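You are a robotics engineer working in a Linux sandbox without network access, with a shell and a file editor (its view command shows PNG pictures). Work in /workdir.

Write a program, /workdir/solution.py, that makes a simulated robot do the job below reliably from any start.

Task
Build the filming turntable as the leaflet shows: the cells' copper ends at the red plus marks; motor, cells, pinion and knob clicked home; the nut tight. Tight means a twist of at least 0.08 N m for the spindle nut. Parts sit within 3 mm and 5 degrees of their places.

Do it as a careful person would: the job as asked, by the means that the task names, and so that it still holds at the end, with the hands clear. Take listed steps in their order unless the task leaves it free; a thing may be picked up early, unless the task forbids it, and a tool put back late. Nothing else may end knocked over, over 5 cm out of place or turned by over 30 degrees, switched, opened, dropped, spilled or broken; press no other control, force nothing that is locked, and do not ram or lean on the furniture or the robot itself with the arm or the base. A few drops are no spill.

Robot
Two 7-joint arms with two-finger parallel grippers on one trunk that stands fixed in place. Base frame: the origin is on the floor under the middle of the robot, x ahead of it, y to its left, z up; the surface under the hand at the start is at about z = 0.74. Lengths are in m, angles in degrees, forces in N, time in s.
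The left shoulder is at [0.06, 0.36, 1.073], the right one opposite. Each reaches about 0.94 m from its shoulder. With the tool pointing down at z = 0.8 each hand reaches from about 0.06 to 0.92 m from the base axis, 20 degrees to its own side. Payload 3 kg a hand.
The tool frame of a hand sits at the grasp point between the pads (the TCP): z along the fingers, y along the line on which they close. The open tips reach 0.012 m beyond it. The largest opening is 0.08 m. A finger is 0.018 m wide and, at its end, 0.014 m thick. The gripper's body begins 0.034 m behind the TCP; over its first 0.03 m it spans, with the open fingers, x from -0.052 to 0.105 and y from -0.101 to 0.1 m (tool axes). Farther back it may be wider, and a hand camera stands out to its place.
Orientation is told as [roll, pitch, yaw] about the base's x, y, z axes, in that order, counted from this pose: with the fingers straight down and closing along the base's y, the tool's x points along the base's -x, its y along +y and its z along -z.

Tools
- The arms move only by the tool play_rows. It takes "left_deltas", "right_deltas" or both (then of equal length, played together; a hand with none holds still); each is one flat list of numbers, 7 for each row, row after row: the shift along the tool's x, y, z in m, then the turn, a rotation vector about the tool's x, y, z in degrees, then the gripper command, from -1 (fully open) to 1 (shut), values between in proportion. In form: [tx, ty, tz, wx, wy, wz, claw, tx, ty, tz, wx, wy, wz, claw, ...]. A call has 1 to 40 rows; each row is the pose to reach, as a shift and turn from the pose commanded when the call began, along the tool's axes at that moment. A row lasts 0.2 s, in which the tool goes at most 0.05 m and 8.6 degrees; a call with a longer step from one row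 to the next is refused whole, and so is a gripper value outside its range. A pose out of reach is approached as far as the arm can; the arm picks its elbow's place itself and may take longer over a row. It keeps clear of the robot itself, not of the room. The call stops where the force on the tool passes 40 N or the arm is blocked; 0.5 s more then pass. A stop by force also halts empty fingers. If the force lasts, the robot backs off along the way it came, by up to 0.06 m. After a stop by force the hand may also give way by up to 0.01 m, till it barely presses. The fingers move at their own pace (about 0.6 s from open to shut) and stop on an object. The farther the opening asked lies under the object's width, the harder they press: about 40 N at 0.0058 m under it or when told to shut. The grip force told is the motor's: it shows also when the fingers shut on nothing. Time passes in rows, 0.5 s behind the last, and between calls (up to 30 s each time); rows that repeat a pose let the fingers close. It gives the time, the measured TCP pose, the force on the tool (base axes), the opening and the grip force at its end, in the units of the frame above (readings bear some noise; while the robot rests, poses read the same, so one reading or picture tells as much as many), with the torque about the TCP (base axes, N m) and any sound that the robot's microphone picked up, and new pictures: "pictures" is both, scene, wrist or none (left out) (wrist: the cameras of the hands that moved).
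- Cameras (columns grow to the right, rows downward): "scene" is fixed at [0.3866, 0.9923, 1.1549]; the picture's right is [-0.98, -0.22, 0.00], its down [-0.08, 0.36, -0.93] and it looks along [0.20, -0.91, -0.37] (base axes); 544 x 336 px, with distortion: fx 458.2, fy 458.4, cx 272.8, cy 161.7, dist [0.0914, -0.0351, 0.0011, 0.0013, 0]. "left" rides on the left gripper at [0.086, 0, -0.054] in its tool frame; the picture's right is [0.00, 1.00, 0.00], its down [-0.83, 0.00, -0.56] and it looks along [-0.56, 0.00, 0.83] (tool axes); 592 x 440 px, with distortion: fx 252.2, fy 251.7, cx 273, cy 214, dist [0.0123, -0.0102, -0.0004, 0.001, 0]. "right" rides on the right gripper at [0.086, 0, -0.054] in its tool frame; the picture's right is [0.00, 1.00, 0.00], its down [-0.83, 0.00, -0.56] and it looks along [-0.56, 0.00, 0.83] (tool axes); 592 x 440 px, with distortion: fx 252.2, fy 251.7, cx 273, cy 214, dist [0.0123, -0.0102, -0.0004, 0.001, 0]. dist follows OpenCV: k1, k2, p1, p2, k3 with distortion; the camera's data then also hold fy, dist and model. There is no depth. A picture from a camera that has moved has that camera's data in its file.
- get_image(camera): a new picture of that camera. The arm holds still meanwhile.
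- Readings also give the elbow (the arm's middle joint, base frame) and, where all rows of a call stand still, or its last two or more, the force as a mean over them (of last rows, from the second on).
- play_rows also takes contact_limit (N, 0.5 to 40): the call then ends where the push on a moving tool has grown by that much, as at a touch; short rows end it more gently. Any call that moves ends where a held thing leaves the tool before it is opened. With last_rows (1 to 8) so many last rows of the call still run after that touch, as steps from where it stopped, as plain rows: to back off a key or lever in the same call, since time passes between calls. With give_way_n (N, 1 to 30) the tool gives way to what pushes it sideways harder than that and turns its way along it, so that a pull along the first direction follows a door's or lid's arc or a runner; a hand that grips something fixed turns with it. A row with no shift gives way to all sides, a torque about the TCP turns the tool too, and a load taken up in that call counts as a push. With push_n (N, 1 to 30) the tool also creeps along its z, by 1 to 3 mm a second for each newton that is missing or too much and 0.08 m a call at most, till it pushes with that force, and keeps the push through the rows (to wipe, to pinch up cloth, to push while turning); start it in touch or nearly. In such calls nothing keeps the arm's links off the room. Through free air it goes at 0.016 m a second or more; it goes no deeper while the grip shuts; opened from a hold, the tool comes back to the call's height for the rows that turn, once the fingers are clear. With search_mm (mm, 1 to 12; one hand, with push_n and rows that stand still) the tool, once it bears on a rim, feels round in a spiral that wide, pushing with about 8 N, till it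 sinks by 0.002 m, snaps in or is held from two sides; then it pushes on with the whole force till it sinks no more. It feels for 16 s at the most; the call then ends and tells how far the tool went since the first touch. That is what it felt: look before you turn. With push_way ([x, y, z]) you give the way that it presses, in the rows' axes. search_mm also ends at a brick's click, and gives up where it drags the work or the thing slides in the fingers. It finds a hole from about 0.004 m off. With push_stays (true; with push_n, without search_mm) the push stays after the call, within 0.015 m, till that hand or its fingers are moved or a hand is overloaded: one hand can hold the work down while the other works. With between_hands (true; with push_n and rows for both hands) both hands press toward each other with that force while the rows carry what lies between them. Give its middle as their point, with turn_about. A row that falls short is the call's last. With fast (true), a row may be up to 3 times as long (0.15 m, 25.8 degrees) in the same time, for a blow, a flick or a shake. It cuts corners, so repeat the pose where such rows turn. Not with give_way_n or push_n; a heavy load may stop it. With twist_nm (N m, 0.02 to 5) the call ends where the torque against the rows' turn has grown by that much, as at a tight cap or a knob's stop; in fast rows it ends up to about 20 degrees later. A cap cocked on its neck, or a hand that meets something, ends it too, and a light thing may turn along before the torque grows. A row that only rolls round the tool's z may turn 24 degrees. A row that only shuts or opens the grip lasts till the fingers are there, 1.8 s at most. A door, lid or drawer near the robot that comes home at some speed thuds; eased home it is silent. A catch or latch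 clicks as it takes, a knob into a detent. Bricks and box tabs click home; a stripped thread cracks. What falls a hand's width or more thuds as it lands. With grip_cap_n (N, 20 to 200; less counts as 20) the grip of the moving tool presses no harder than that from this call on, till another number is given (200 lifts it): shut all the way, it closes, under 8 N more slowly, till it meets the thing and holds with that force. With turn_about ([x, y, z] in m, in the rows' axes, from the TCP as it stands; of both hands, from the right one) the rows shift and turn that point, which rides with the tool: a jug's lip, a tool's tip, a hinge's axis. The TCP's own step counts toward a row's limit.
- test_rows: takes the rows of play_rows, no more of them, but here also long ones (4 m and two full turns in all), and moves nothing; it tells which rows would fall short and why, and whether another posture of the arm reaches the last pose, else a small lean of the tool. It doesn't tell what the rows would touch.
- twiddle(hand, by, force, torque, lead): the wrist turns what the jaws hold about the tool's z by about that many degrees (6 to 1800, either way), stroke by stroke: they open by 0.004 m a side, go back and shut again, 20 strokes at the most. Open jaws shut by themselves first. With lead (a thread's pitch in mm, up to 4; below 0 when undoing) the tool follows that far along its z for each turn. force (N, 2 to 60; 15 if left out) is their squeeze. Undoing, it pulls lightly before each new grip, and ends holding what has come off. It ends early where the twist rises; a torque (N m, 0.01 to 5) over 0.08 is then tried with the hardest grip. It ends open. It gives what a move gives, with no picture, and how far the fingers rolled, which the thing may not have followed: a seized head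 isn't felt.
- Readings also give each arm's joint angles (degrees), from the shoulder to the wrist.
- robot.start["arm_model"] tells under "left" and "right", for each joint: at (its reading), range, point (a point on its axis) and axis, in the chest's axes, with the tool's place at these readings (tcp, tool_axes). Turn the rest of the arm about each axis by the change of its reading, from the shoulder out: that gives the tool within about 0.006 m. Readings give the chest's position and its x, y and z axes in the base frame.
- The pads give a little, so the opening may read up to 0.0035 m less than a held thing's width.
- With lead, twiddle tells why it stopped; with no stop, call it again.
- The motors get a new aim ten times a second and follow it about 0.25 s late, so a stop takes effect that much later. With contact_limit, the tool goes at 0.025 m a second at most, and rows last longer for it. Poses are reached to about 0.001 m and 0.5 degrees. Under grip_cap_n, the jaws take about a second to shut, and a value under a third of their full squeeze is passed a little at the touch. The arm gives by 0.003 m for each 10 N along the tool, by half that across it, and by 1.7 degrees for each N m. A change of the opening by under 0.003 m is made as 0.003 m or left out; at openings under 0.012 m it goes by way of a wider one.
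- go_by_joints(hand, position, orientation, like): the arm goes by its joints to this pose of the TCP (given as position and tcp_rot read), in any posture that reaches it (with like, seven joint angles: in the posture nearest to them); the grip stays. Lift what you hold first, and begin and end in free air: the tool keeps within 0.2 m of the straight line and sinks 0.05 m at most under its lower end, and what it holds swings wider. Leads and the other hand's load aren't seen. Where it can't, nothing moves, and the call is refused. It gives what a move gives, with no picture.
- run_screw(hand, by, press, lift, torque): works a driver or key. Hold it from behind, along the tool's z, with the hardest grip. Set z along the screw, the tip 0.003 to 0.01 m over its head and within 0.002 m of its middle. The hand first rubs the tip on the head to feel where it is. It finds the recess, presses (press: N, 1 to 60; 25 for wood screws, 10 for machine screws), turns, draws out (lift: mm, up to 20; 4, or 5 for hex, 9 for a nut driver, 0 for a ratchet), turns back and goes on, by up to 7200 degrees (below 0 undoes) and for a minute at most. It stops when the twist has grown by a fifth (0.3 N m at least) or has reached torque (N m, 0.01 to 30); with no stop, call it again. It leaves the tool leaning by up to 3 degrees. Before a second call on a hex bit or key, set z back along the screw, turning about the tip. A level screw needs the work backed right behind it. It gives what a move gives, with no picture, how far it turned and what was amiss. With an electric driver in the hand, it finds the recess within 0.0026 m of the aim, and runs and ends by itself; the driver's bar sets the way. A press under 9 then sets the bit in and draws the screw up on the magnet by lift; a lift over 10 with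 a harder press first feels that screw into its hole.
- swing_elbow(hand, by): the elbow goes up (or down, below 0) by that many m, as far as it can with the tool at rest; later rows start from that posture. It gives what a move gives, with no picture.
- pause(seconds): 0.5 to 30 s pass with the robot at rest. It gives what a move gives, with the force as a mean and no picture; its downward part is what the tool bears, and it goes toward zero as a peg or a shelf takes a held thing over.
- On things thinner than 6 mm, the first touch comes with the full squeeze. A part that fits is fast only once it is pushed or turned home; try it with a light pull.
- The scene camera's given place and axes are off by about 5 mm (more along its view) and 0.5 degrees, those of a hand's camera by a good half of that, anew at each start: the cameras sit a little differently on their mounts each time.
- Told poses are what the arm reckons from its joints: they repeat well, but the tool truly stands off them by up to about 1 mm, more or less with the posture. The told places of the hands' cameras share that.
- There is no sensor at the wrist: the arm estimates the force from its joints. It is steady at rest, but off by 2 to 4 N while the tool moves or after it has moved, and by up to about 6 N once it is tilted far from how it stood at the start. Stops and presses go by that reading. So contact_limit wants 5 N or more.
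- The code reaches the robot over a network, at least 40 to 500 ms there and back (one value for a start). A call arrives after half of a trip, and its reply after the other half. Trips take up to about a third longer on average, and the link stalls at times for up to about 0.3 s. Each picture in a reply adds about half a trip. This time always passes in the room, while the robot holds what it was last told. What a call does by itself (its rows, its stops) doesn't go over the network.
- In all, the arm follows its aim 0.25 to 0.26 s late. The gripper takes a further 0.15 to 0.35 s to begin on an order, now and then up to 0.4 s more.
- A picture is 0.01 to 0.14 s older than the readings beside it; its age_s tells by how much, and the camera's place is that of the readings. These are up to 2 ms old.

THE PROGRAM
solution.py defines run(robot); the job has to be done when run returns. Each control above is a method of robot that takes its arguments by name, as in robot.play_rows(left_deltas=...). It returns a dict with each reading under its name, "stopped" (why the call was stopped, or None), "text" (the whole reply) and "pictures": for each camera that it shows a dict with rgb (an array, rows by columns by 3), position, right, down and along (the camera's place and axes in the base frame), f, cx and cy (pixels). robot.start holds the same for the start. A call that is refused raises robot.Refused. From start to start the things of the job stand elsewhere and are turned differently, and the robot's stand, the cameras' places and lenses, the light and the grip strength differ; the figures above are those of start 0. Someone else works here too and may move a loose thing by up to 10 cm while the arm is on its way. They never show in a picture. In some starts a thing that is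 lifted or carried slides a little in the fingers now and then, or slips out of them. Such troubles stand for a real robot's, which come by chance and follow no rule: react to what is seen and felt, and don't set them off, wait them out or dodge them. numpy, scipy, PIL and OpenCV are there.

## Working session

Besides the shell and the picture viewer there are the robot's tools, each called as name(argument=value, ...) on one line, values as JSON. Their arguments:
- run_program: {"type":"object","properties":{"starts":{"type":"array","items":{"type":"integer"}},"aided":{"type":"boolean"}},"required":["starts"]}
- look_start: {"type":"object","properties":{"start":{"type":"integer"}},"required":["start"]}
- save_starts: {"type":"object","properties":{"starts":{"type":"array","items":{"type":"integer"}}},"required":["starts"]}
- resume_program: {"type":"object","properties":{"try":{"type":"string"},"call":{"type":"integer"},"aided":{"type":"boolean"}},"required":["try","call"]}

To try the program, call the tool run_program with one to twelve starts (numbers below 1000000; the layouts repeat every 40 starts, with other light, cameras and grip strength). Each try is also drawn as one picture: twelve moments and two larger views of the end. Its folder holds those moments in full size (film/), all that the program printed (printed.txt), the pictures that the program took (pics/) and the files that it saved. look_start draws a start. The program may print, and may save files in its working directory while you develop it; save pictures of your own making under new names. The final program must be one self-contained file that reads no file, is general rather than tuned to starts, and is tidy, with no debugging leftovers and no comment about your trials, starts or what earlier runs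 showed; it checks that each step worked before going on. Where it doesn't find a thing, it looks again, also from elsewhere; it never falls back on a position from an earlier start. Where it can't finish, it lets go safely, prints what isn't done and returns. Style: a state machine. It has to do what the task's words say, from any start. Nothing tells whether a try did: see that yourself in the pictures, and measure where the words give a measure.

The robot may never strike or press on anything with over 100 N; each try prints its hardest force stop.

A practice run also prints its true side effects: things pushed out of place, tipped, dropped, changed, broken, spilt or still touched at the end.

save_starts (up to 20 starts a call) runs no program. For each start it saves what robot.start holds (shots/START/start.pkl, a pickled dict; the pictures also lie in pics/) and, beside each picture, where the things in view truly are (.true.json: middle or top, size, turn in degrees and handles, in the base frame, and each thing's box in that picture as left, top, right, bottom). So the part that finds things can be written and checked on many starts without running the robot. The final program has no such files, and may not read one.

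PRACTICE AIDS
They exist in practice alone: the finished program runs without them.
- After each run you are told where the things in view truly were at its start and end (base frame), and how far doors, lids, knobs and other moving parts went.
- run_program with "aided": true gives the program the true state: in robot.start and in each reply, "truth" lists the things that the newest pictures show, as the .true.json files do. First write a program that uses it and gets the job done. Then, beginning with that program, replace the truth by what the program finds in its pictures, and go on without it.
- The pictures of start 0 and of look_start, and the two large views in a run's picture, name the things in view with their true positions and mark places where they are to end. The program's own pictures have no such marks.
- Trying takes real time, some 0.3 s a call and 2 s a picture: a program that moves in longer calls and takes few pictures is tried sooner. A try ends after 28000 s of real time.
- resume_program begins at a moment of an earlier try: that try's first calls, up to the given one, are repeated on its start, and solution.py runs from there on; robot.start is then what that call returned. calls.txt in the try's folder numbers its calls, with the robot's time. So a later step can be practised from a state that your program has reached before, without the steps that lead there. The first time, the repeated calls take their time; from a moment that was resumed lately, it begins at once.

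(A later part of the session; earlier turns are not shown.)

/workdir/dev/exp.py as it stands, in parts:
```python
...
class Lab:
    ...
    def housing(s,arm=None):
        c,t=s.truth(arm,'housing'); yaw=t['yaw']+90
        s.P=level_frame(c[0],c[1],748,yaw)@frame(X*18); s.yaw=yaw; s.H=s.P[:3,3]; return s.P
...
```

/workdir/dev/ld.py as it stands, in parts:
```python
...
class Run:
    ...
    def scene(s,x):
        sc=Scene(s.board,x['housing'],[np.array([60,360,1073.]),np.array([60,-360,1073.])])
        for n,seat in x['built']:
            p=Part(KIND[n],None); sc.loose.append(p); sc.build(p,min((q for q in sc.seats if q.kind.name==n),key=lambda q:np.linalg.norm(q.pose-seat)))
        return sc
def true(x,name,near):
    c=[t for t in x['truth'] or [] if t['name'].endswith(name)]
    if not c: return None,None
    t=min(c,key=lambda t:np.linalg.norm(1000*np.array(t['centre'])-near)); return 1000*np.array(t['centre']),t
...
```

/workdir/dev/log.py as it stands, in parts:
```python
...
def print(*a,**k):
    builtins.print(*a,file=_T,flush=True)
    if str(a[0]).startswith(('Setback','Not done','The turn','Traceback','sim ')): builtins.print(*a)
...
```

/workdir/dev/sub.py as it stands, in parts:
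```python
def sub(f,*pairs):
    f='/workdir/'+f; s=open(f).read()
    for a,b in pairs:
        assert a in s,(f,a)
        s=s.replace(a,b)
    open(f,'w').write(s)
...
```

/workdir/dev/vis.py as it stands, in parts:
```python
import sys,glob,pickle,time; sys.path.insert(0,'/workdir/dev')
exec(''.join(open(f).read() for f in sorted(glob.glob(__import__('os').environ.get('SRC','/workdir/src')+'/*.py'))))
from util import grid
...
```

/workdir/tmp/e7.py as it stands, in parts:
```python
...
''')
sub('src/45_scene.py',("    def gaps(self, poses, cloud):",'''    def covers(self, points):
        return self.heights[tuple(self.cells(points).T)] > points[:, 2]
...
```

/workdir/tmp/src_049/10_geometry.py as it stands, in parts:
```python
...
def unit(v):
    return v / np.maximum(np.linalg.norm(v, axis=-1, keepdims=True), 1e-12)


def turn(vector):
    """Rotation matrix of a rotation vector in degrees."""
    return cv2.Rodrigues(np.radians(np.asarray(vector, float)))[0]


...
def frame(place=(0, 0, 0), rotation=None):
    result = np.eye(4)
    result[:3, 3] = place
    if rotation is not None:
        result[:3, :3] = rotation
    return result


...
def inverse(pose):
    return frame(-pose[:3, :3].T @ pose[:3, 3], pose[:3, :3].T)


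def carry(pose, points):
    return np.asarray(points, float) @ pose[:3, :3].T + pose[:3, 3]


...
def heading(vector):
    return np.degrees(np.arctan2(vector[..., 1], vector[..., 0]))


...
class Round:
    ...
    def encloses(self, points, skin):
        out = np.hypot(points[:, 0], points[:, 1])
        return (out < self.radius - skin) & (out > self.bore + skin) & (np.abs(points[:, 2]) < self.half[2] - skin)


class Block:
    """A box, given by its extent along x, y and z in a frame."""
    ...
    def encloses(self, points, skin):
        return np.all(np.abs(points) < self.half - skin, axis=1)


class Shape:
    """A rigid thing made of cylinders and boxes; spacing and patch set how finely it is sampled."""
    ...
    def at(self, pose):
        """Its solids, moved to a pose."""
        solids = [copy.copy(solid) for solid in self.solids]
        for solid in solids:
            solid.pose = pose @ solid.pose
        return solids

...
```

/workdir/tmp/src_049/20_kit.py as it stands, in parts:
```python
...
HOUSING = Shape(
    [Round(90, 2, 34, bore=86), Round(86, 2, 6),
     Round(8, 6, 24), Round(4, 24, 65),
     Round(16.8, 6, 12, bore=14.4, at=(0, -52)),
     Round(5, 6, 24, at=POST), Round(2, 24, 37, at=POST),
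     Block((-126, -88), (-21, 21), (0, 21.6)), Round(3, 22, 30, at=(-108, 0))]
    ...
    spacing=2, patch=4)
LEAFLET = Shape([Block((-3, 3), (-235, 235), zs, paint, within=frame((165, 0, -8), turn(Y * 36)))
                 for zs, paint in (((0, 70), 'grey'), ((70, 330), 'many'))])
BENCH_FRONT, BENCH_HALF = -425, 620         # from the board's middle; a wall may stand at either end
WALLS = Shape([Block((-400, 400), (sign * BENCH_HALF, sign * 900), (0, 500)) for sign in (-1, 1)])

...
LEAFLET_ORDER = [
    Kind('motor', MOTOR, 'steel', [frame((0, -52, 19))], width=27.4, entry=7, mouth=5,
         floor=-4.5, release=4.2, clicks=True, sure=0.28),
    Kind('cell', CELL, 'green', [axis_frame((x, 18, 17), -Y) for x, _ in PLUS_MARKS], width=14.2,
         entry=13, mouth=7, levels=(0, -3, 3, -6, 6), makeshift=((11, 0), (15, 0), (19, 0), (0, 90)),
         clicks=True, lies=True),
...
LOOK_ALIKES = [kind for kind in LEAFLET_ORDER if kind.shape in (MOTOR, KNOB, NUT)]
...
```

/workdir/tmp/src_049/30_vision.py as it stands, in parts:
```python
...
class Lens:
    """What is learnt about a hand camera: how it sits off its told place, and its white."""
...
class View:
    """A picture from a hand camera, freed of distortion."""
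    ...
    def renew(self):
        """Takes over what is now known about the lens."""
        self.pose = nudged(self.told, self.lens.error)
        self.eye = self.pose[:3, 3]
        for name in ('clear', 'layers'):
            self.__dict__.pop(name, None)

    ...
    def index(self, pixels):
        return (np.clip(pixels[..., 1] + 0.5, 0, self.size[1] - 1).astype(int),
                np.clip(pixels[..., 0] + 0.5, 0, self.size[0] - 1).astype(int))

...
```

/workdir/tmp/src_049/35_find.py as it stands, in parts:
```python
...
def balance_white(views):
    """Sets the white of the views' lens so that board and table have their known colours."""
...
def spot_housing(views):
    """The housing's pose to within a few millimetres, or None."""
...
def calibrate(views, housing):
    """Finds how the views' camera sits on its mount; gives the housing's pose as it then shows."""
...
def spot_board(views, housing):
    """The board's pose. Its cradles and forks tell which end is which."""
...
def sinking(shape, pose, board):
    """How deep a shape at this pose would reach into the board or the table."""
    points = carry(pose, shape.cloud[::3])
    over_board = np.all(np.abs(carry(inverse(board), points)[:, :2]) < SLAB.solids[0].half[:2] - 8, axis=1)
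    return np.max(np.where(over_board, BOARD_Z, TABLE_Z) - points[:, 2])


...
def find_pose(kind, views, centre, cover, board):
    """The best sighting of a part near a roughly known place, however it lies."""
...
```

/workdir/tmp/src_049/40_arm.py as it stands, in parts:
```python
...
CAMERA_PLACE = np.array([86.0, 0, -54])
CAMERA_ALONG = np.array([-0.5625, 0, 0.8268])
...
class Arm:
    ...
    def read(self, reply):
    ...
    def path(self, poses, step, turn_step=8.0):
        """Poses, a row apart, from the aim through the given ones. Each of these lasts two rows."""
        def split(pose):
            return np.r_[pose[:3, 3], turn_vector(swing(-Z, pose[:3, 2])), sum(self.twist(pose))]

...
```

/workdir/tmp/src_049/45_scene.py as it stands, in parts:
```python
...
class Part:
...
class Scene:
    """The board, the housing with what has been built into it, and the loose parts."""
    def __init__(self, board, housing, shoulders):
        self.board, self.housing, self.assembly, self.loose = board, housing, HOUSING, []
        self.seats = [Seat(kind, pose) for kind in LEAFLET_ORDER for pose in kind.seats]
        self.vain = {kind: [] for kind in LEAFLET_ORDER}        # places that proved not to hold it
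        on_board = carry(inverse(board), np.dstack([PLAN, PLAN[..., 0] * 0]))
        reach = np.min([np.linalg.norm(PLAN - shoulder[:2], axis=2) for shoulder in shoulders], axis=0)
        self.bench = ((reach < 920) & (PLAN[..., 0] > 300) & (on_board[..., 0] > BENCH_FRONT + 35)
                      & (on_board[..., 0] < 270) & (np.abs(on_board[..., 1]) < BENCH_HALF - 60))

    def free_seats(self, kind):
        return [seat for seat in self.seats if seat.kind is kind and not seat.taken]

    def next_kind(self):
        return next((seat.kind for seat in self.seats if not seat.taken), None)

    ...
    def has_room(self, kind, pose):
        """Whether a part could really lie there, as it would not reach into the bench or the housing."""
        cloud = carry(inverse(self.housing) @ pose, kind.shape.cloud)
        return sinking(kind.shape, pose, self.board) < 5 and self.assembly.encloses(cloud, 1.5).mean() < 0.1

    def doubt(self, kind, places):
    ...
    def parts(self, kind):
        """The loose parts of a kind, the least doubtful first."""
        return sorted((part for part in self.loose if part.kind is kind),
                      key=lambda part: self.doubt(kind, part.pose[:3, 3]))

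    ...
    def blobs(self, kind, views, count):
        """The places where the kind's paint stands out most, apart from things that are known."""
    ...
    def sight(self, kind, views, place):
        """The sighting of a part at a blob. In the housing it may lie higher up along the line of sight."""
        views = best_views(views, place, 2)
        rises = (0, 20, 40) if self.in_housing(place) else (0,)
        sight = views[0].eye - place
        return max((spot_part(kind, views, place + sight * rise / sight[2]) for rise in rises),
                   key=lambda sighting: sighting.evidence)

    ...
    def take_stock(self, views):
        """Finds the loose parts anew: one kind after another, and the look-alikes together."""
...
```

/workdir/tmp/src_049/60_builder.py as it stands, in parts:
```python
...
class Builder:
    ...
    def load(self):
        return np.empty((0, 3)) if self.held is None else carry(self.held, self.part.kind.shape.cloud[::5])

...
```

View /workdir/tmp/inside_050_0.png

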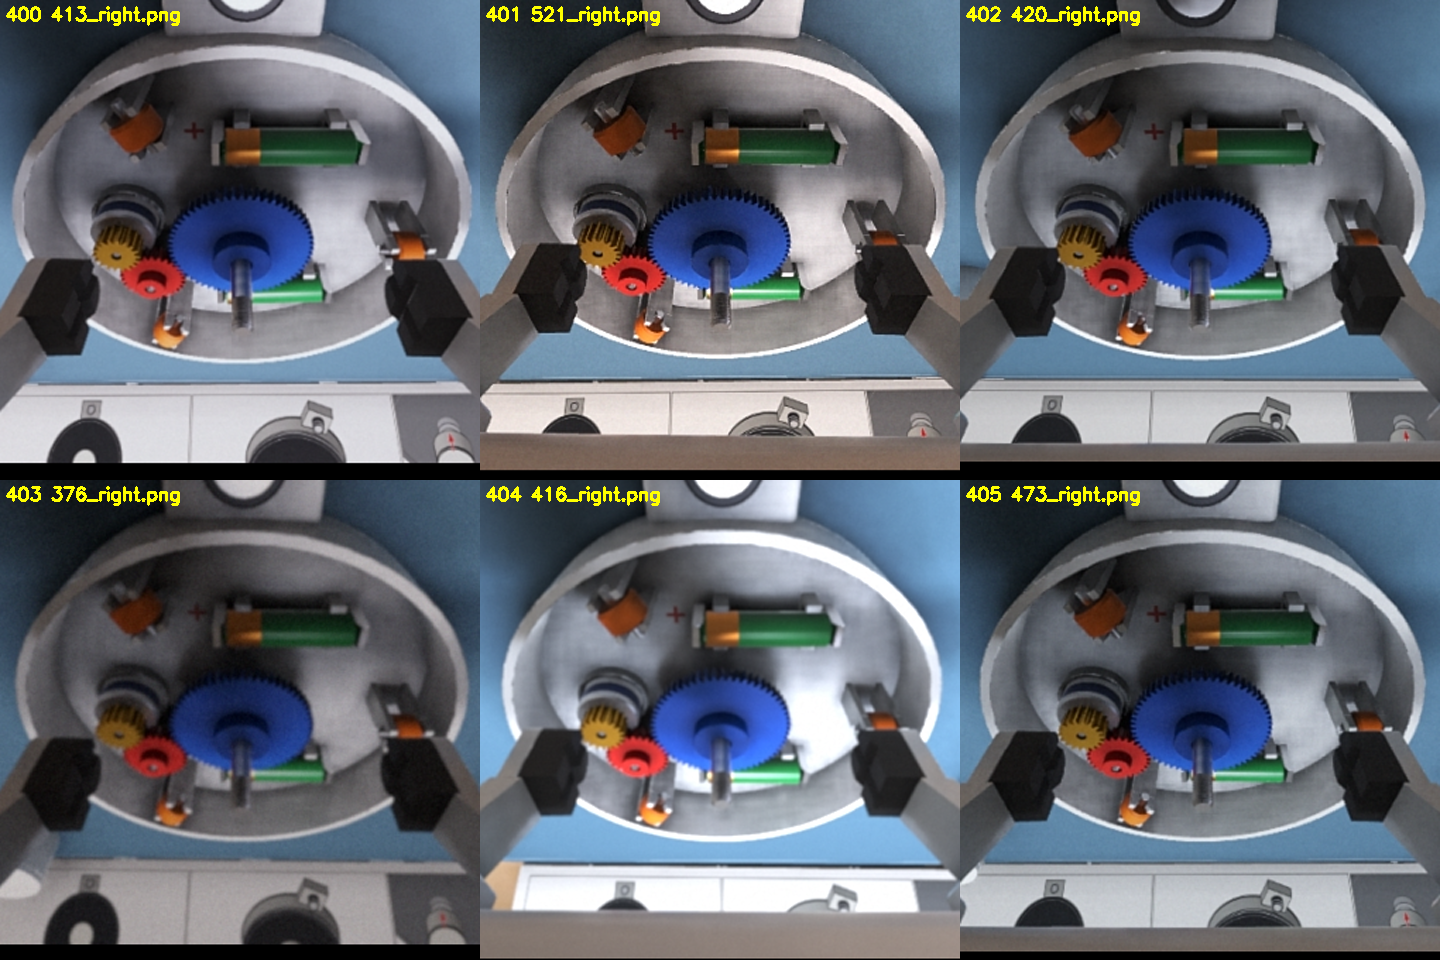

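View /workdir/tmp/inside_050_1.png

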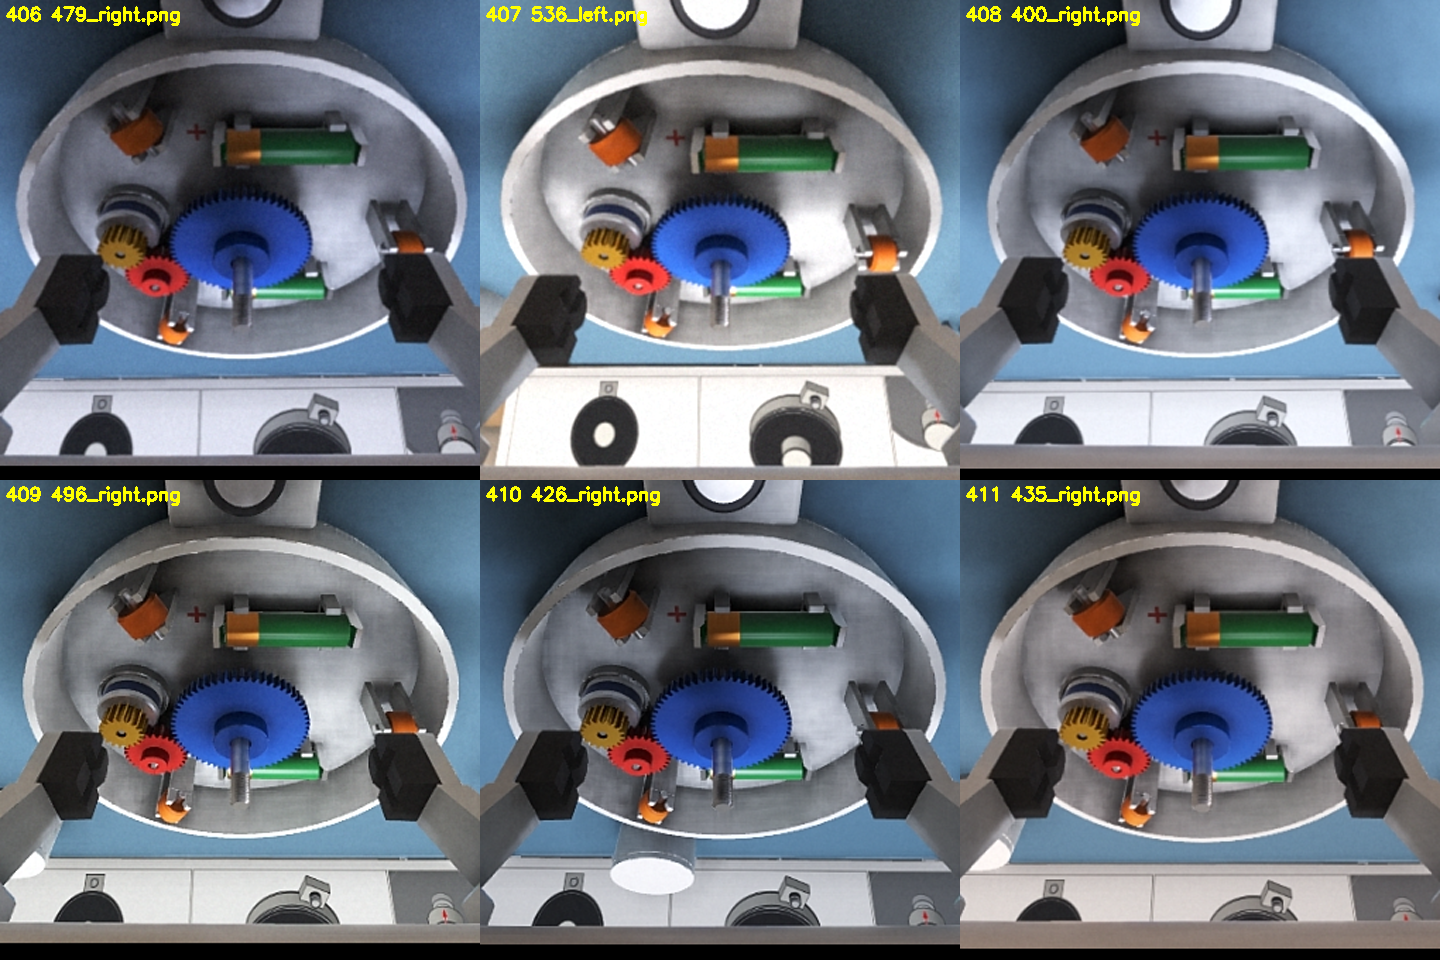

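```bash
cd /workdir; cat > dev/cells.py <<'E'
# montage of the last view before the large gear goes in, with both cells in the housing
import sys,glob,json,cv2,numpy as np,os
runs=sorted(glob.glob('runs/%s_start*'%sys.argv[1])); tiles=[]
for r in runs:
    best=None
    for f in sorted(glob.glob(r+'/pics/*t.png')):
        im=cv2.imread(f); l=np.log(im.astype(np.float32)+10)
        g=(l[...,1]-l[...,2]>0.45)&(l[...,1]-l[...,0]>0.25)
        b=(l[...,0]-l[...,1]>0.5)&(l[...,0]-l[...,2]>0.9)
        red=(l[...,2]-l[...,1]>0.7)&(abs(l[...,1]-l[...,0])<0.25)
        n,lab,st,c=cv2.connectedComponentsWithStats(cv2.morphologyEx(g.astype(np.uint8),cv2.MORPH_CLOSE,np.ones((5,5))))
        if n<3: continue
        k=1+np.argsort(-st[1:,4])[:2]; j=json.load(open(f[:-3]+'json'))
        if red.sum()>500 and b.sum()<800 and j['position'][2]<0.93:
            s=st[k[1],4]
            if best is None or s>best[0]: best=s,f,im,c[k].mean(0)
    s,f,im,c=best; x,y=int(c[0]),int(c[1]); p=cv2.copyMakeBorder(im,200,200,200,200,0)
    t=cv2.resize(p[y+200-190:y+200+190,x+200-190:x+200+190],(380,380),interpolation=cv2.INTER_CUBIC)
    cv2.putText(t,r.split('start')[1]+' '+os.path.basename(f),(5,20),0,0.6,(0,255,255),2); tiles.append(t)
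T=(tiles+[0*tiles[0]]*12)[:12]
cv2.imwrite('tmp/cells_%s.png'%sys.argv[1],np.vstack([np.hstack(T[k:k+4]) for k in (0,4,8)]))
E
python3 dev/cells.py 050
python3 - <<'E'
import glob,cv2,numpy as np,os,re
r='/workdir/runs/050_start407'
T={int(l.split()[0]):float(l.split()[1]) for l in open(r+'/calls.txt') if l[0].isdigit()}
fs=[f for f in sorted(glob.glob(r+'/pics/*t.png')) if 600<T.get(int(os.path.basename(f)[:3]),0)<930]
print([(os.path.basename(f)[:5],int(T[int(os.path.basename(f)[:3])])) for f in fs])
E
```

```text
[('329_l', 601), ('338_l', 619), ('340_l', 622), ('344_l', 630), ('347_l', 635), ('351_l', 643), ('353_l', 647), ('359_l', 657), ('361_l', 661), ('364_l', 664), ('366_l', 668), ('369_l', 675), ('372_l', 678), ('382_l', 692), ('384_l', 694), ('389_r', 704), ('392_r', 707), ('400_r', 729), ('402_r', 730), ('408_r', 757), ('410_r', 761), ('412_r', 765), ('414_r', 775), ('418_r', 788), ('420_r', 791), ('423_r', 797), ('425_r', 803), ('429_l', 809), ('431_l', 813), ('433_l', 816), ('435_l', 819), ('437_l', 822), ('439_l', 824), ('441_l', 827), ('447_l', 835), ('450_l', 838), ('453_l', 844), ('460_l', 858), ('462_l', 859), ('469_l', 871), ('472_l', 877), ('475_l', 882), ('478_l', 890), ('486_l', 900), ('488_l', 904), ('490_l', 910), ('492_l', 913), ('496_r', 919), ('498_r', 922), ('500_r', 927)]Traceback (most recent call last):
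  File "/workdir/dev/cells.py", line 17, in <module>
    s,f,im,c=best; x,y=int(c[0]),int(c[1]); p=cv2.copyMakeBorder(im,200,200,200,200,0)
    ^^^^^^^^
TypeError: cannot unpack non-iterable NoneType object
```

View /workdir/tmp/cells_050.png

```text
The path /workdir/tmp/cells_050.png does not exist. Please provide a valid path.
```

```bash
cd /workdir; cat > dev/cells.py <<'E'
# montage of a view that has both cells and the red plus marks, before the large gear goes in
import sys,glob,json,cv2,numpy as np,os
runs=sorted(glob.glob('runs/%s_start*'%sys.argv[1])); tiles=[]
for r in runs:
    best=None
    for f in sorted(glob.glob(r+'/pics/*t.png'))[40:100]:
        im=cv2.imread(f); l=np.log(im.astype(np.float32)+10)
        g=(l[...,1]-l[...,2]>0.4)&(l[...,1]-l[...,0]>0.2)
        b=(l[...,0]-l[...,1]>0.5)&(l[...,0]-l[...,2]>0.9)
        n,lab,st,c=cv2.connectedComponentsWithStats(cv2.morphologyEx(g.astype(np.uint8),cv2.MORPH_CLOSE,np.ones((5,5))))
        if n<3: continue
        k=1+np.argsort(-st[1:,4])[:2]
        s=st[k[1],4]*(0.3 if b.sum()>2500 else 1)*(0.3 if np.linalg.norm(c[k[0]]-c[k[1]])<110 else 1)
        if best is None or s>best[0]: best=s,f,im,c[k].mean(0)
    s,f,im,c=best; x,y=int(c[0]),int(c[1]); p=cv2.copyMakeBorder(im,200,200,200,200,0)
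    t=cv2.resize(p[y+200-190:y+200+190,x+200-190:x+200+190],(380,380),interpolation=cv2.INTER_CUBIC)
    cv2.putText(t,r.split('start')[1]+' '+os.path.basename(f),(5,20),0,0.6,(0,255,255),2); tiles.append(t)
T=(tiles+[0*tiles[0]]*12)[:12]
cv2.imwrite('tmp/cells_%s.png'%sys.argv[1],np.vstack([np.hstack(T[k:k+4]) for k in (0,4,8)]))
E
python3 dev/cells.py 050
python3 - <<'E'
import glob,cv2,numpy as np,os
r='/workdir/runs/050_start407/pics/'
ns='389_r 392_r 400_r 402_r 408_r 410_r 412_r 414_r 418_r 420_r 423_r 425_r 447_l 450_l 453_l 460_l 469_l 472_l 475_l 478_l'.split()
ns=['338_l','340_l','344_l','347_l','351_l','353_l','359_l','361_l']+ns
t=[]
for n in ns:
    f=glob.glob(r+n+'*.png')[0]; im=cv2.resize(cv2.imread(f),(296,220),interpolation=cv2.INTER_AREA); cv2.putText(im,n,(5,15),0,0.5,(0,255,255),1); t.append(im)
t=(t+[0*t[0]]*30)[:30]
cv2.imwrite('/workdir/tmp/m.png',np.vstack([np.hstack(t[k:k+5]) for k in range(0,30,5)]))
E
```

```text
(no output)
```

View /workdir/tmp/cells_050.png

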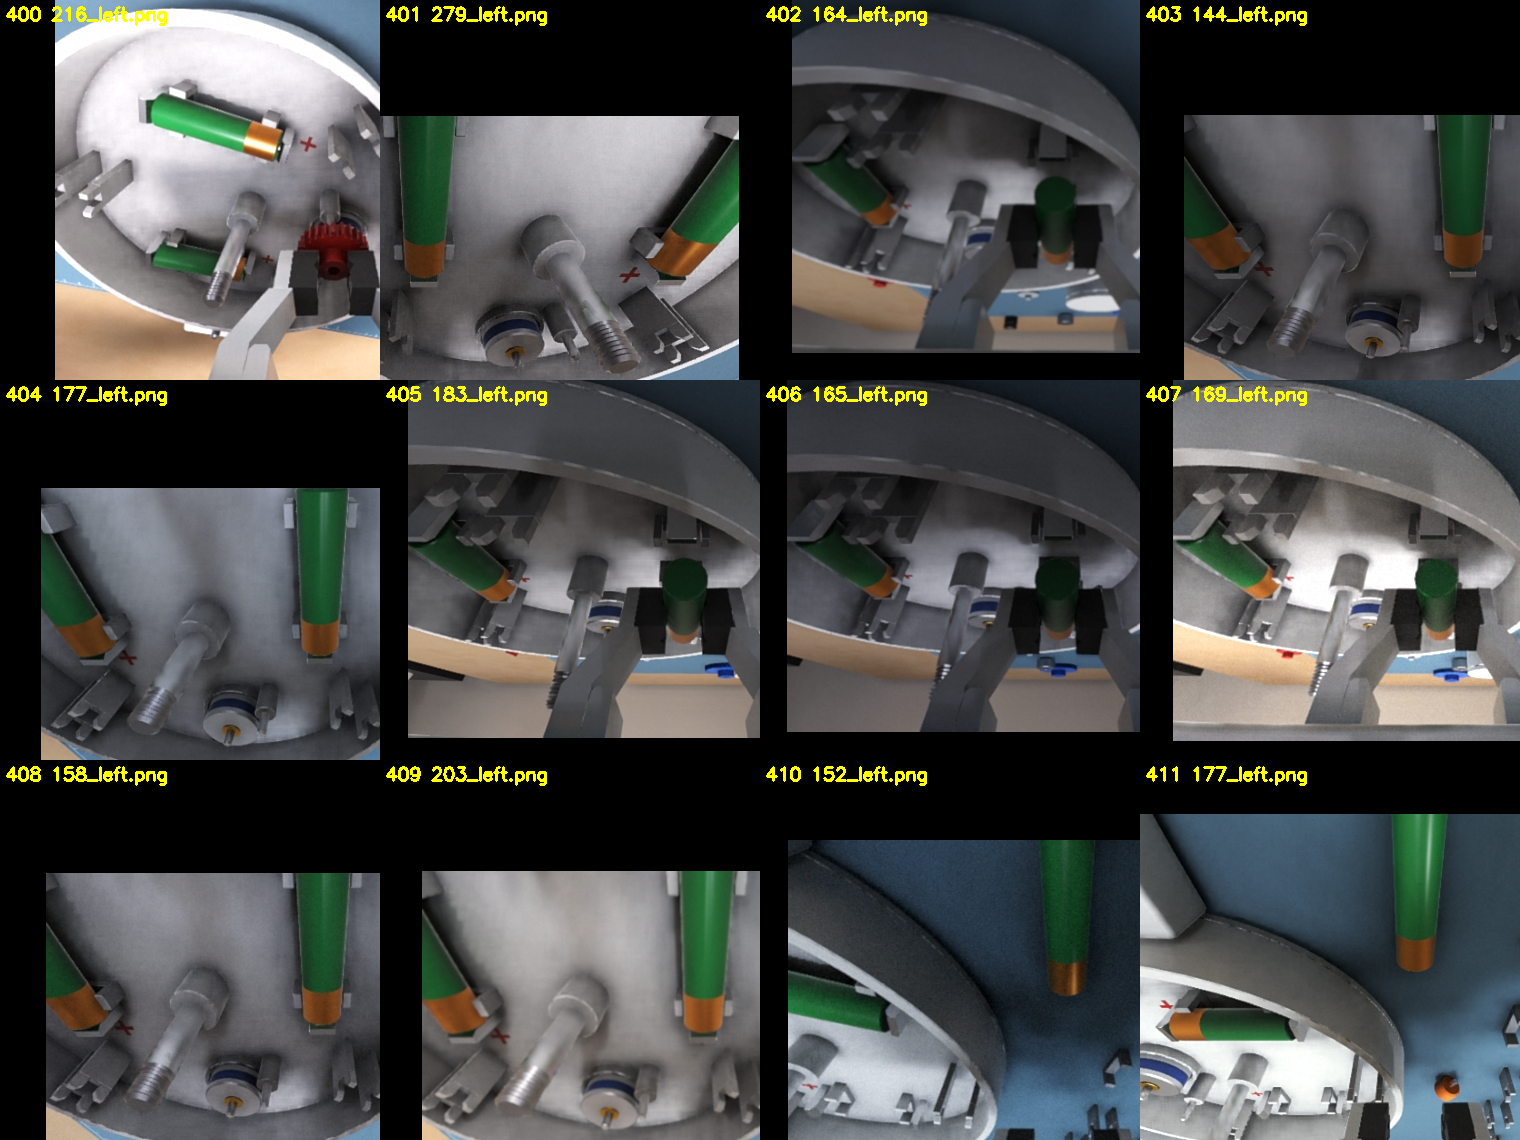

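View /workdir/tmp/m.png

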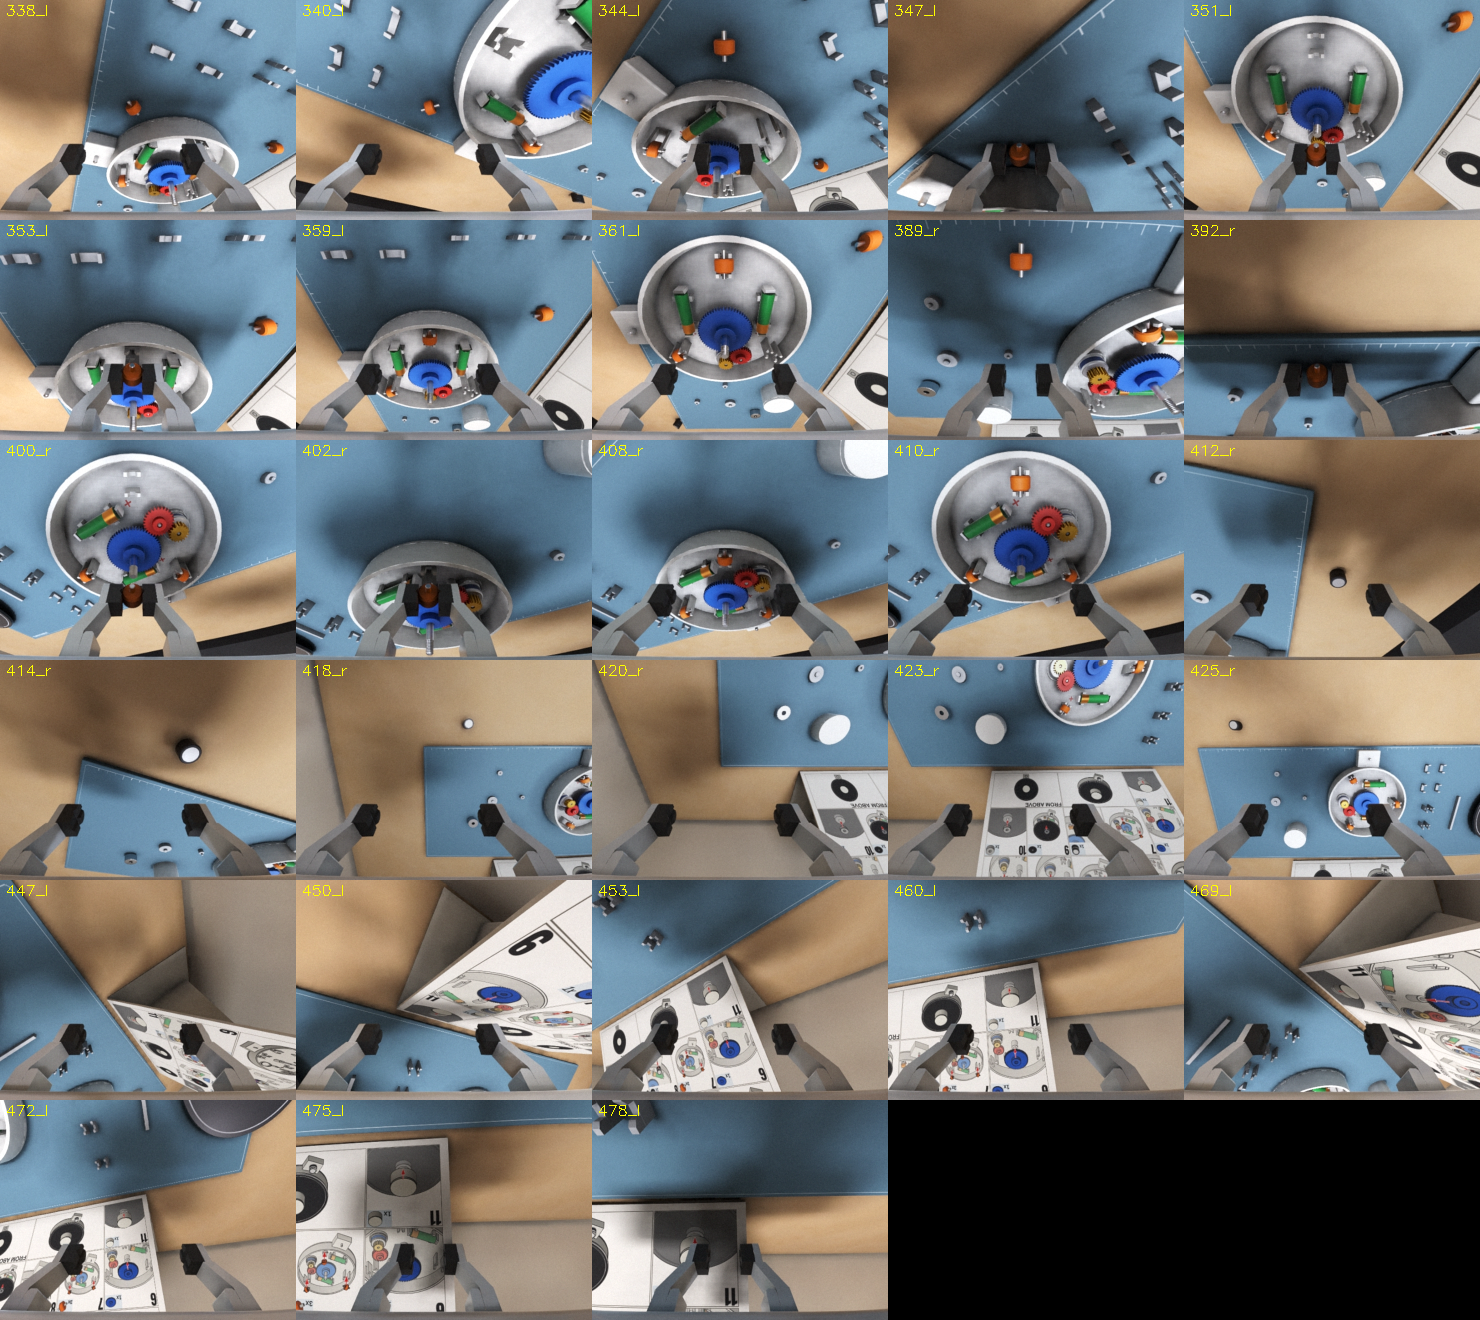

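```bash
cd /workdir; cat dev/vis.py | head -30; cat > dev/pics.py <<'E'
# views from the pictures that a plain run has left behind
import glob,json,os,cv2,numpy as np
exec(''.join(open(f).read() for f in sorted(glob.glob(os.environ.get('SRC','/workdir/src')+'/*.py'))))
np.set_printoptions(precision=1,suppress=True,linewidth=200)
MOUNT=frame(CAMERA_PLACE,np.column_stack([Y,np.cross(unit(CAMERA_ALONG),Y),unit(CAMERA_ALONG)]))
class Run:
    def __init__(s,r):
        s.files=[f for f in sorted(glob.glob('/workdir/runs/%s/pics/*t.png'%r)) if '/000_' not in f]; s.lens={'left':Lens(),'right':Lens()}
        s.numbers=[int(os.path.basename(f).split('_')[0]) for f in s.files]
    def view(s,k,opening=80):
        f=s.files[k]; p=json.load(open(f[:-3]+'json')); p['rgb']=cv2.imread(f)[...,::-1].copy()
        v=View(p,s.lens['left' if 'left' in os.path.basename(f) else 'right'],np.eye(4),opening); v.tool=v.told@inverse(MOUNT); return v
    def views(s,*ns): return [s.view(s.numbers.index(n)) for n in ns]
    def begin(s):
        views=[]
        for a in (0,8):
            seen=[s.view(k) for k in range(a,a+4)]; balance_white(seen); H=spot_housing(seen)
            H=calibrate([s.view(k) for k in range(a+4,a+8)],H)
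            for v in seen: v.renew()
            views+=seen
        s.first=views; s.scene=Scene(spot_board(views,H),H,[np.array([60,y,1073.]) for y in (-360,360)]); return s.scene
E
cat > tmp/k407.py <<'E'
exec(open('/workdir/dev/pics.py').read())
R=Run('050_start407'); sc=R.begin(); print(sc.housing[:3,3],sc.board[:3,3],heading(sc.board[:3,0]))
sc.take_stock(R.first); print([(p.kind.name,p.pose[:3,3]) for p in sc.loose])
knob=[k for k in LEAFLET_ORDER if k.name=='knob'][0]; old=sc.parts(knob)[0].pose[:3,3]
for s in sc.seats[:9]:
    s.taken=True; sc.assembly=Shape(sc.assembly.solids+s.kind.shape.at(s.pose),HOUSING.spacing,HOUSING.patch)
print(R.numbers[R.numbers.index(412):R.numbers.index(500)])
V=R.views(412,414); s=find_pose(knob,V,old,Shape([]),sc.board); print('close',s.quality,s.pose[:3,3])
sc.vain[knob].append(old)
V=R.views(418,420,423,425,429,431,433,435)
sc.take_stock(V); print([(p.kind.name,p.pose[:3,3]) for p in sc.loose])
sc.loose=[p for p in sc.loose if p.kind not in LOOK_ALIKES]
for b in sc.blobs(knob,V,4):
    print(b,carry(inverse(sc.board),b),[(k.name,round(sc.sight(k,V,b).quality,2),sc.sight(k,V,b).pose[:3,3]) for k in LOOK_ALIKES[1:]])
E
python3 tmp/k407.py
```

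```text
import sys,glob,pickle,time; sys.path.insert(0,'/workdir/dev')
exec(''.join(open(f).read() for f in sorted(glob.glob(__import__('os').environ.get('SRC','/workdir/src')+'/*.py'))))
from util import grid
np.set_printoptions(precision=2,suppress=True,linewidth=200)
RUNS=sorted(glob.glob('/workdir/runs/*/data.pkl'))
KIND={k.name:k for k in LEAFLET_ORDER}; SH={n:k.shape for n,k in KIND.items()}
def loadrun(f,cal=False):
    d=pickle.load(open(f,'rb')); L={'left':Lens(),'right':Lens()}
    if cal:
        for s,(e,w) in pickle.load(open(f.replace('data.pkl','cal.pkl'),'rb'))['lens'].items(): L[s].error,L[s].white=e,w
    for x in d: x['view']=View(x['picture'],L[x['side']],x['tool'],x['opening']); del x['picture']
    return d,L
def truth(d,name):
    for x in d:
        for t in x['truth']:
            if name in t['name']: return np.array(t['centre'])*1000,t
def overlay(view,things,centre=None,half=None,size=300,mask=False):
    if centre is None: c=np.array([view.size[0]/2,view.size[1]/2]); half=view.size[0]/2
    else: c=view.pixels(np.array(centre)); half=half*view.focal[0]/carry(inverse(view.pose),centre)[2]
    k=size/(2*half); h=size if centre is not None else int(size*view.size[1]/view.size[0])
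    M=np.array([[-k,0,size/2+k*c[0]],[0,-k,h/2+k*c[1]]])
    img=view.image*(0.6+0.4*view.clear[...,None]) if mask else view.image
    im=cv2.warpAffine(img,M,(size,h),flags=cv2.INTER_CUBIC)
    im=(im*min(2.0,235/max(np.percentile(im,99),1))).clip(0,255).astype(np.uint8)
    for shape,pose in things:
        p,_=shape.edges(carry(inverse(pose),view.eye))
        for q in view.pixels(carry(pose,p))@M[:,:2].T+M[:,2]:
            if abs(q).max()<5000: cv2.circle(im,(int(q[0]*16),int(q[1]*16)),10,(255,255,0),-1,cv2.LINE_AA,4)
    return im
[625.8  -5.1 747.9] [654.3  -4.9 748. ] 0.14167613366037388
[('platter', array([665.3, 370.7, 760. ])), ('plinth', array([ 721.3, -180.7,  764.7])), ('large gear', array([ 680.7, -376.7,  754. ])), ('cell', array([504.7, 206.6, 754.6])), ('cell', array([604.6, 165.3, 752.1])), ('small gear', array([ 466. , -254. ,  744.7])), ('roller', array([756. ,  80. , 756.7])), ('roller', array([ 764. , -107.4,  756. ])), ('roller', array([757.3,  40. , 756.7])), ('pinion', array([ 620. , -154.7,  759.4])), ('nut', array([ 692. , -276. ,  755.3])), ('motor', array([479.3, 148. , 756.7])), ('knob', array([ 477.3, -350. ,  750. ]))]
[412, 414, 418, 420, 423, 425, 429, 431, 433, 435, 437, 439, 441, 447, 450, 453, 460, 462, 469, 472, 475, 478, 486, 488, 490, 492, 496, 498]
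close 0.057173435182013906 [ 493.1 -371.6  737.5]
[('platter', array([665.3, 370. , 760.7])), ('plinth', array([ 721.3, -180.7,  764. ])), ('nut', array([ 692. , -276.7,  754. ])), ('knob', array([895.9, 201.4, 753.4]))]
[ 692. -276.  754.] [  37.1 -271.1    6. ] [('knob', np.float64(0.03), array([ 694., -276.,  756.])), ('nut', np.float64(0.51), array([ 692. , -276.7,  754. ]))]
[912. 214. 754.] [258.3 218.3   6. ] [('knob', np.float64(-0.02), array([895.9, 201.4, 753.4])), ('nut', np.float64(0.15), array([898. , 204. , 757.3]))]
[ 444. -298.  754.] [-211.  -292.5    6. ] [('knob', np.float64(0.28), array([ 441.3, -304.7,  746.6])), ('nut', np.float64(0.19), array([ 438.6, -304.7,  741.9]))]
[ 804. -400.  754.] [ 148.8 -395.4    6. ] [('knob', np.float64(-0.19), array([ 799.9, -394. ,  757.4])), ('nut', np.float64(-0.2), array([ 813.4, -389.9,  743.9]))]
```

```bash
cd /workdir; python3 - <<'E'
import glob,json
for s in range(40):
    L=B=None
    for f in glob.glob('shots/%d/**/*.true.json'%s,recursive=True):
        d=json.load(open(f)); d=d if isinstance(d,list) else d.get('things',d)
        for t in d:
            if 'leaflet' in t['name']: L=t
            if 'board' in t['name']: B=t
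    if L and B: print(s,[round(1000*(a-b)) for a,b in zip(L['centre'],B['centre'])],L['yaw'],L.get('size'),end=' | ')
E
cat > tmp/k407b.py <<'E'
exec(open('/workdir/dev/pics.py').read())
R=Run('050_start407'); sc=R.begin()
knob=[k for k in LEAFLET_ORDER if k.name=='knob'][0]
c=np.array([895.9,201.4,753.4])
for pair in((437,439),(441,447),(450,453),(460,462),(469,472)):
    V=R.views(*pair); s=find_pose(knob,V,c,Shape([]),sc.board); c=s.pose[:3,3]; print(pair,round(s.quality,2),c,carry(inverse(sc.board),c),s.pose[:3,2])
E
python3 tmp/k407b.py
```

```text
0 [270, 0, 120] -90.0 [0.42, 0.193, 0.265] | 2 [270, 0, 120] -90.0 [0.42, 0.193, 0.265] | 5 [270, 0, 120] -90.0 [0.42, 0.193, 0.265] | 7 [273, 15, 120] -89.0 [0.42, 0.193, 0.265] | 12 [273, -16, 120] -89.0 [0.42, 0.193, 0.265] | 13 [270, 0, 120] -90.0 [0.42, 0.193, 0.265] | 14 [274, 0, 120] -91.0 [0.42, 0.193, 0.265] | 16 [270, 0, 120] -90.0 [0.42, 0.193, 0.265] | 18 [279, -19, 120] -90.0 [0.42, 0.193, 0.265] | 19 [274, 18, 120] -91.0 [0.42, 0.193, 0.265] | 20 [270, 0, 120] -90.0 [0.42, 0.193, 0.265] | 21 [270, 0, 120] -90.0 [0.42, 0.193, 0.265] | 23 [270, 0, 120] -90.0 [0.42, 0.193, 0.265] | 27 [277, 8, 120] -90.0 [0.42, 0.193, 0.265] | 35 [274, -9, 120] -91.0 [0.42, 0.193, 0.265] | 36 [270, 0, 120] -90.0 [0.42, 0.193, 0.265] | (437, 439) 0.25 [877.6 209.7 756.7] [223.9 214.1   8.7] [ 0.9 -0.1 -0.5]
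(441, 447) 0.33 [860.6 208.2 754.1] [206.8 212.6   6.1] [-0.2 -1.   0.1]
(450, 453) 0.3 [845.6 195.8 757.8] [191.8 200.3   9.8] [ 0.9  0.2 -0.3]
(460, 462) 0.33 [842.  198.5 760.4] [188.3 202.9  12.4] [ 0.5  0.8 -0.3]
(469, 472) 0.31 [844.4 182.3 755.1] [190.6 186.8   7.1] [ 0.2 -0.9 -0.4]
```

```bash
cd /workdir; cat dev/ld.py; cat dev/sub.py; ls tmp/*.py | tail -40 | tr '\n' ' '; ls runs/*/log.pkl | wc -l
```

```text
exec(open('/workdir/dev/vis.py').read())
class Run:
    def __init__(s,d):
        s.name=d.rstrip('/').split('/')[-1]; D=pickle.load(open(d+'/log.pkl','rb')); s.v=D['views']; s.board=D['board']; s.L={}
        for k,(e,w) in D['lens'].items(): s.L[k]=Lens(); s.L[k].error,s.L[k].white=e,w
    def view(s,x):
        p=dict(x['picture']); p['rgb']=cv2.imdecode(p['png'],1); return View(p,s.L[x['side']],x['tool'],x['opening'])
    def steps(s,*states):
        for _,g in itertools.groupby(s.v,key=lambda x:x['step']):
            g=list(g)
            if g[0]['state'] in states: yield g
    def scene(s,x):
        sc=Scene(s.board,x['housing'],[np.array([60,360,1073.]),np.array([60,-360,1073.])])
        for n,seat in x['built']:
            p=Part(KIND[n],None); sc.loose.append(p); sc.build(p,min((q for q in sc.seats if q.kind.name==n),key=lambda q:np.linalg.norm(q.pose-seat)))
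        return sc
def true(x,name,near):
    c=[t for t in x['truth'] or [] if t['name'].endswith(name)]
    if not c: return None,None
    t=min(c,key=lambda t:np.linalg.norm(1000*np.array(t['centre'])-near)); return 1000*np.array(t['centre']),t
def true_housing(x):
    c,t=true(x,'housing',0)
    return None if c is None else level_frame(c[0],c[1],748,t['yaw']+90)@frame(X*18)
def sub(f,*pairs):
    f='/workdir/'+f; s=open(f).read()
    for a,b in pairs:
        assert a in s,(f,a)
        s=s.replace(a,b)
    open(f,'w').write(s)
def between(f,a,b,new):
    f='/workdir/'+f; s=open(f).read(); i=s.index(a); j=s.index(b,i+1) if b else len(s)
    open(f,'w').write(s[:i]+new+s[j:])
tmp/k407b.py tmp/loc.py tmp/locq.py tmp/locr.py tmp/nut39.py tmp/nutb.py tmp/nutcases.py tmp/nutd.py tmp/nutexp.py tmp/nutq.py tmp/nutvar.py tmp/pl.py tmp/plm.py tmp/plus.py tmp/plus2.py tmp/presslab.py tmp/pushes.py tmp/relx.py tmp/relx2.py tmp/relx3.py tmp/scour.py tmp/scour2.py tmp/scour3.py tmp/scour4.py tmp/sg.py tmp/sink.py tmp/slides2.py tmp/slips.py tmp/solution_050.py tmp/sq.py tmp/sq2.py tmp/stop.py tmp/tight.py tmp/tight2.py tmp/tight3.py tmp/v1.py tmp/v2.py tmp/v3.py tmp/v86.py tmp/w1.py 140
```

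```bash
cd /workdir; python3 - <<'E'
exec(open('dev/sub.py').read())
sub('src/20_kit.py',
("""LEAFLET = Shape([Block((-3, 3), (-235, 235), zs, paint, within=frame((165, 0, -8), turn(Y * 36)))
                 for zs, paint in (((0, 70), 'grey'), ((70, 330), 'many'))])
""","""LEAFLET = Shape([Block((-3, 3), (-235, 235), zs, paint, within=frame((165, 0, -8), turn(Y * 36)))
                 for zs, paint in (((0, 70), 'grey'), ((70, 330), 'many'))])
BEHIND_LEAFLET = Shape([Block((180, 400), (-240, 240), (-50, 330))])        # only its pictures and shadow show there
"""))
sub('src/45_scene.py',
("""                      & (on_board[..., 0] < 270) & (np.abs(on_board[..., 1]) < BENCH_HALF - 60))
""","""                      & (on_board[..., 0] < 270) & (np.abs(on_board[..., 1]) < BENCH_HALF - 60)
                      & ~BEHIND_LEAFLET.encloses(on_board.reshape(-1, 3) * (1, 1, 0), 0).reshape(reach.shape))
"""),
("""as it would not reach into the bench or the housing.\"\"\"
        cloud = carry(inverse(self.housing) @ pose, kind.shape.cloud)
        return sinking(kind.shape, pose, self.board) < 5 and self.assembly.encloses(cloud, 1.5).mean() < 0.1
""","""without reaching into the bench, housing or leaflet.\"\"\"
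        cloud = carry(inverse(self.housing) @ pose, kind.shape.cloud)
        return (sinking(kind.shape, pose, self.board) < 5 and self.assembly.encloses(cloud, 1.5).mean() < 0.1
                and not BEHIND_LEAFLET.encloses(carry(inverse(self.board), [pose[:3, 3]]), 0).any())
"""))
E
cat > tmp/stock.py <<'E'
# for each logged survey: the blobs of each group (two more than wanted), their qualities and whether a true part is there
exec(open('/workdir/dev/ld.py').read())
out=[]
runs=[d for d in sorted(glob.glob('/workdir/runs/*/log.pkl')) if d.split('/')[-2][:3] in('033','034','042','043','044','045','049')][int(sys.argv[1])::2]
for d in runs:
    try: R=Run(d[:-8])
    except Exception as e: continue
    steps=list(R.steps('SURVEY'))
    for n,g in enumerate(steps[:5]):
        if len(g)==16: g=g[:4]+g[8:12]
        if len(g)!=8 or not g[0]['truth']: continue
        nxt=[x for x in R.v if x['step']>g[0]['step'] and x['housing'] is not None]
        if not nxt: continue
        x=dict(g[0]); x['housing']=nxt[0]['housing']; sc=R.scene(x); views=[R.view(y) for y in g]
        T=[t for y in g for t in y['truth']]
        sc.loose=[]
        plain=sorted(set(LEAFLET_ORDER)-set(LOOK_ALIKES),key=lambda k:-k.shape.radius)
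        for group in [[k] for k in plain]+[LOOK_ALIKES]:
            wanted=[k for k in group for _ in sc.free_seats(k)]
            if not wanted: continue
            kind=sc.next_kind() if sc.next_kind() in group else group[0]
            places=sc.blobs(kind,views,len(wanted)+2)
            seen=[{k:sc.sight(k,views,p) for k in set(wanted)} for p in places]
            rec=[]
            for p,s in zip(places,seen):
                rec.append({k.name:(float(q.quality),min([np.linalg.norm(1000*np.array(t['centre'])-q.pose[:3,3]) for t in T if t['name'].endswith(k.name)]+[999]),bool(sc.has_room(k,q.pose)),q.pose[:3,3]) for k,q in s.items()})
            out.append((R.name,n,[k.name for k in wanted],kind.name,rec))
            seen=seen[:len(wanted)]
            kinds=max(itertools.permutations(wanted,len(seen)),key=lambda ks:sum(s[k].quality for s,k in zip(seen,ks)))
            sc.loose+=[Part(k,s[k].pose) for s,k in zip(seen,kinds)]
    pickle.dump(out,open('/workdir/tmp/stock%s.pkl'%sys.argv[1],'wb')); print(R.name,len(out),flush=True)
E
export OMP_NUM_THREADS=1 OPENBLAS_NUM_THREADS=1; (timeout 560 python3 tmp/stock.py 0 > tmp/stock0.txt 2>&1 & timeout 560 python3 tmp/stock.py 1 > tmp/stock1.txt 2>&1; wait); tail -2 tmp/stock0.txt tmp/stock1.txt
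```

```text
tail: option used in invalid context -- 2
```

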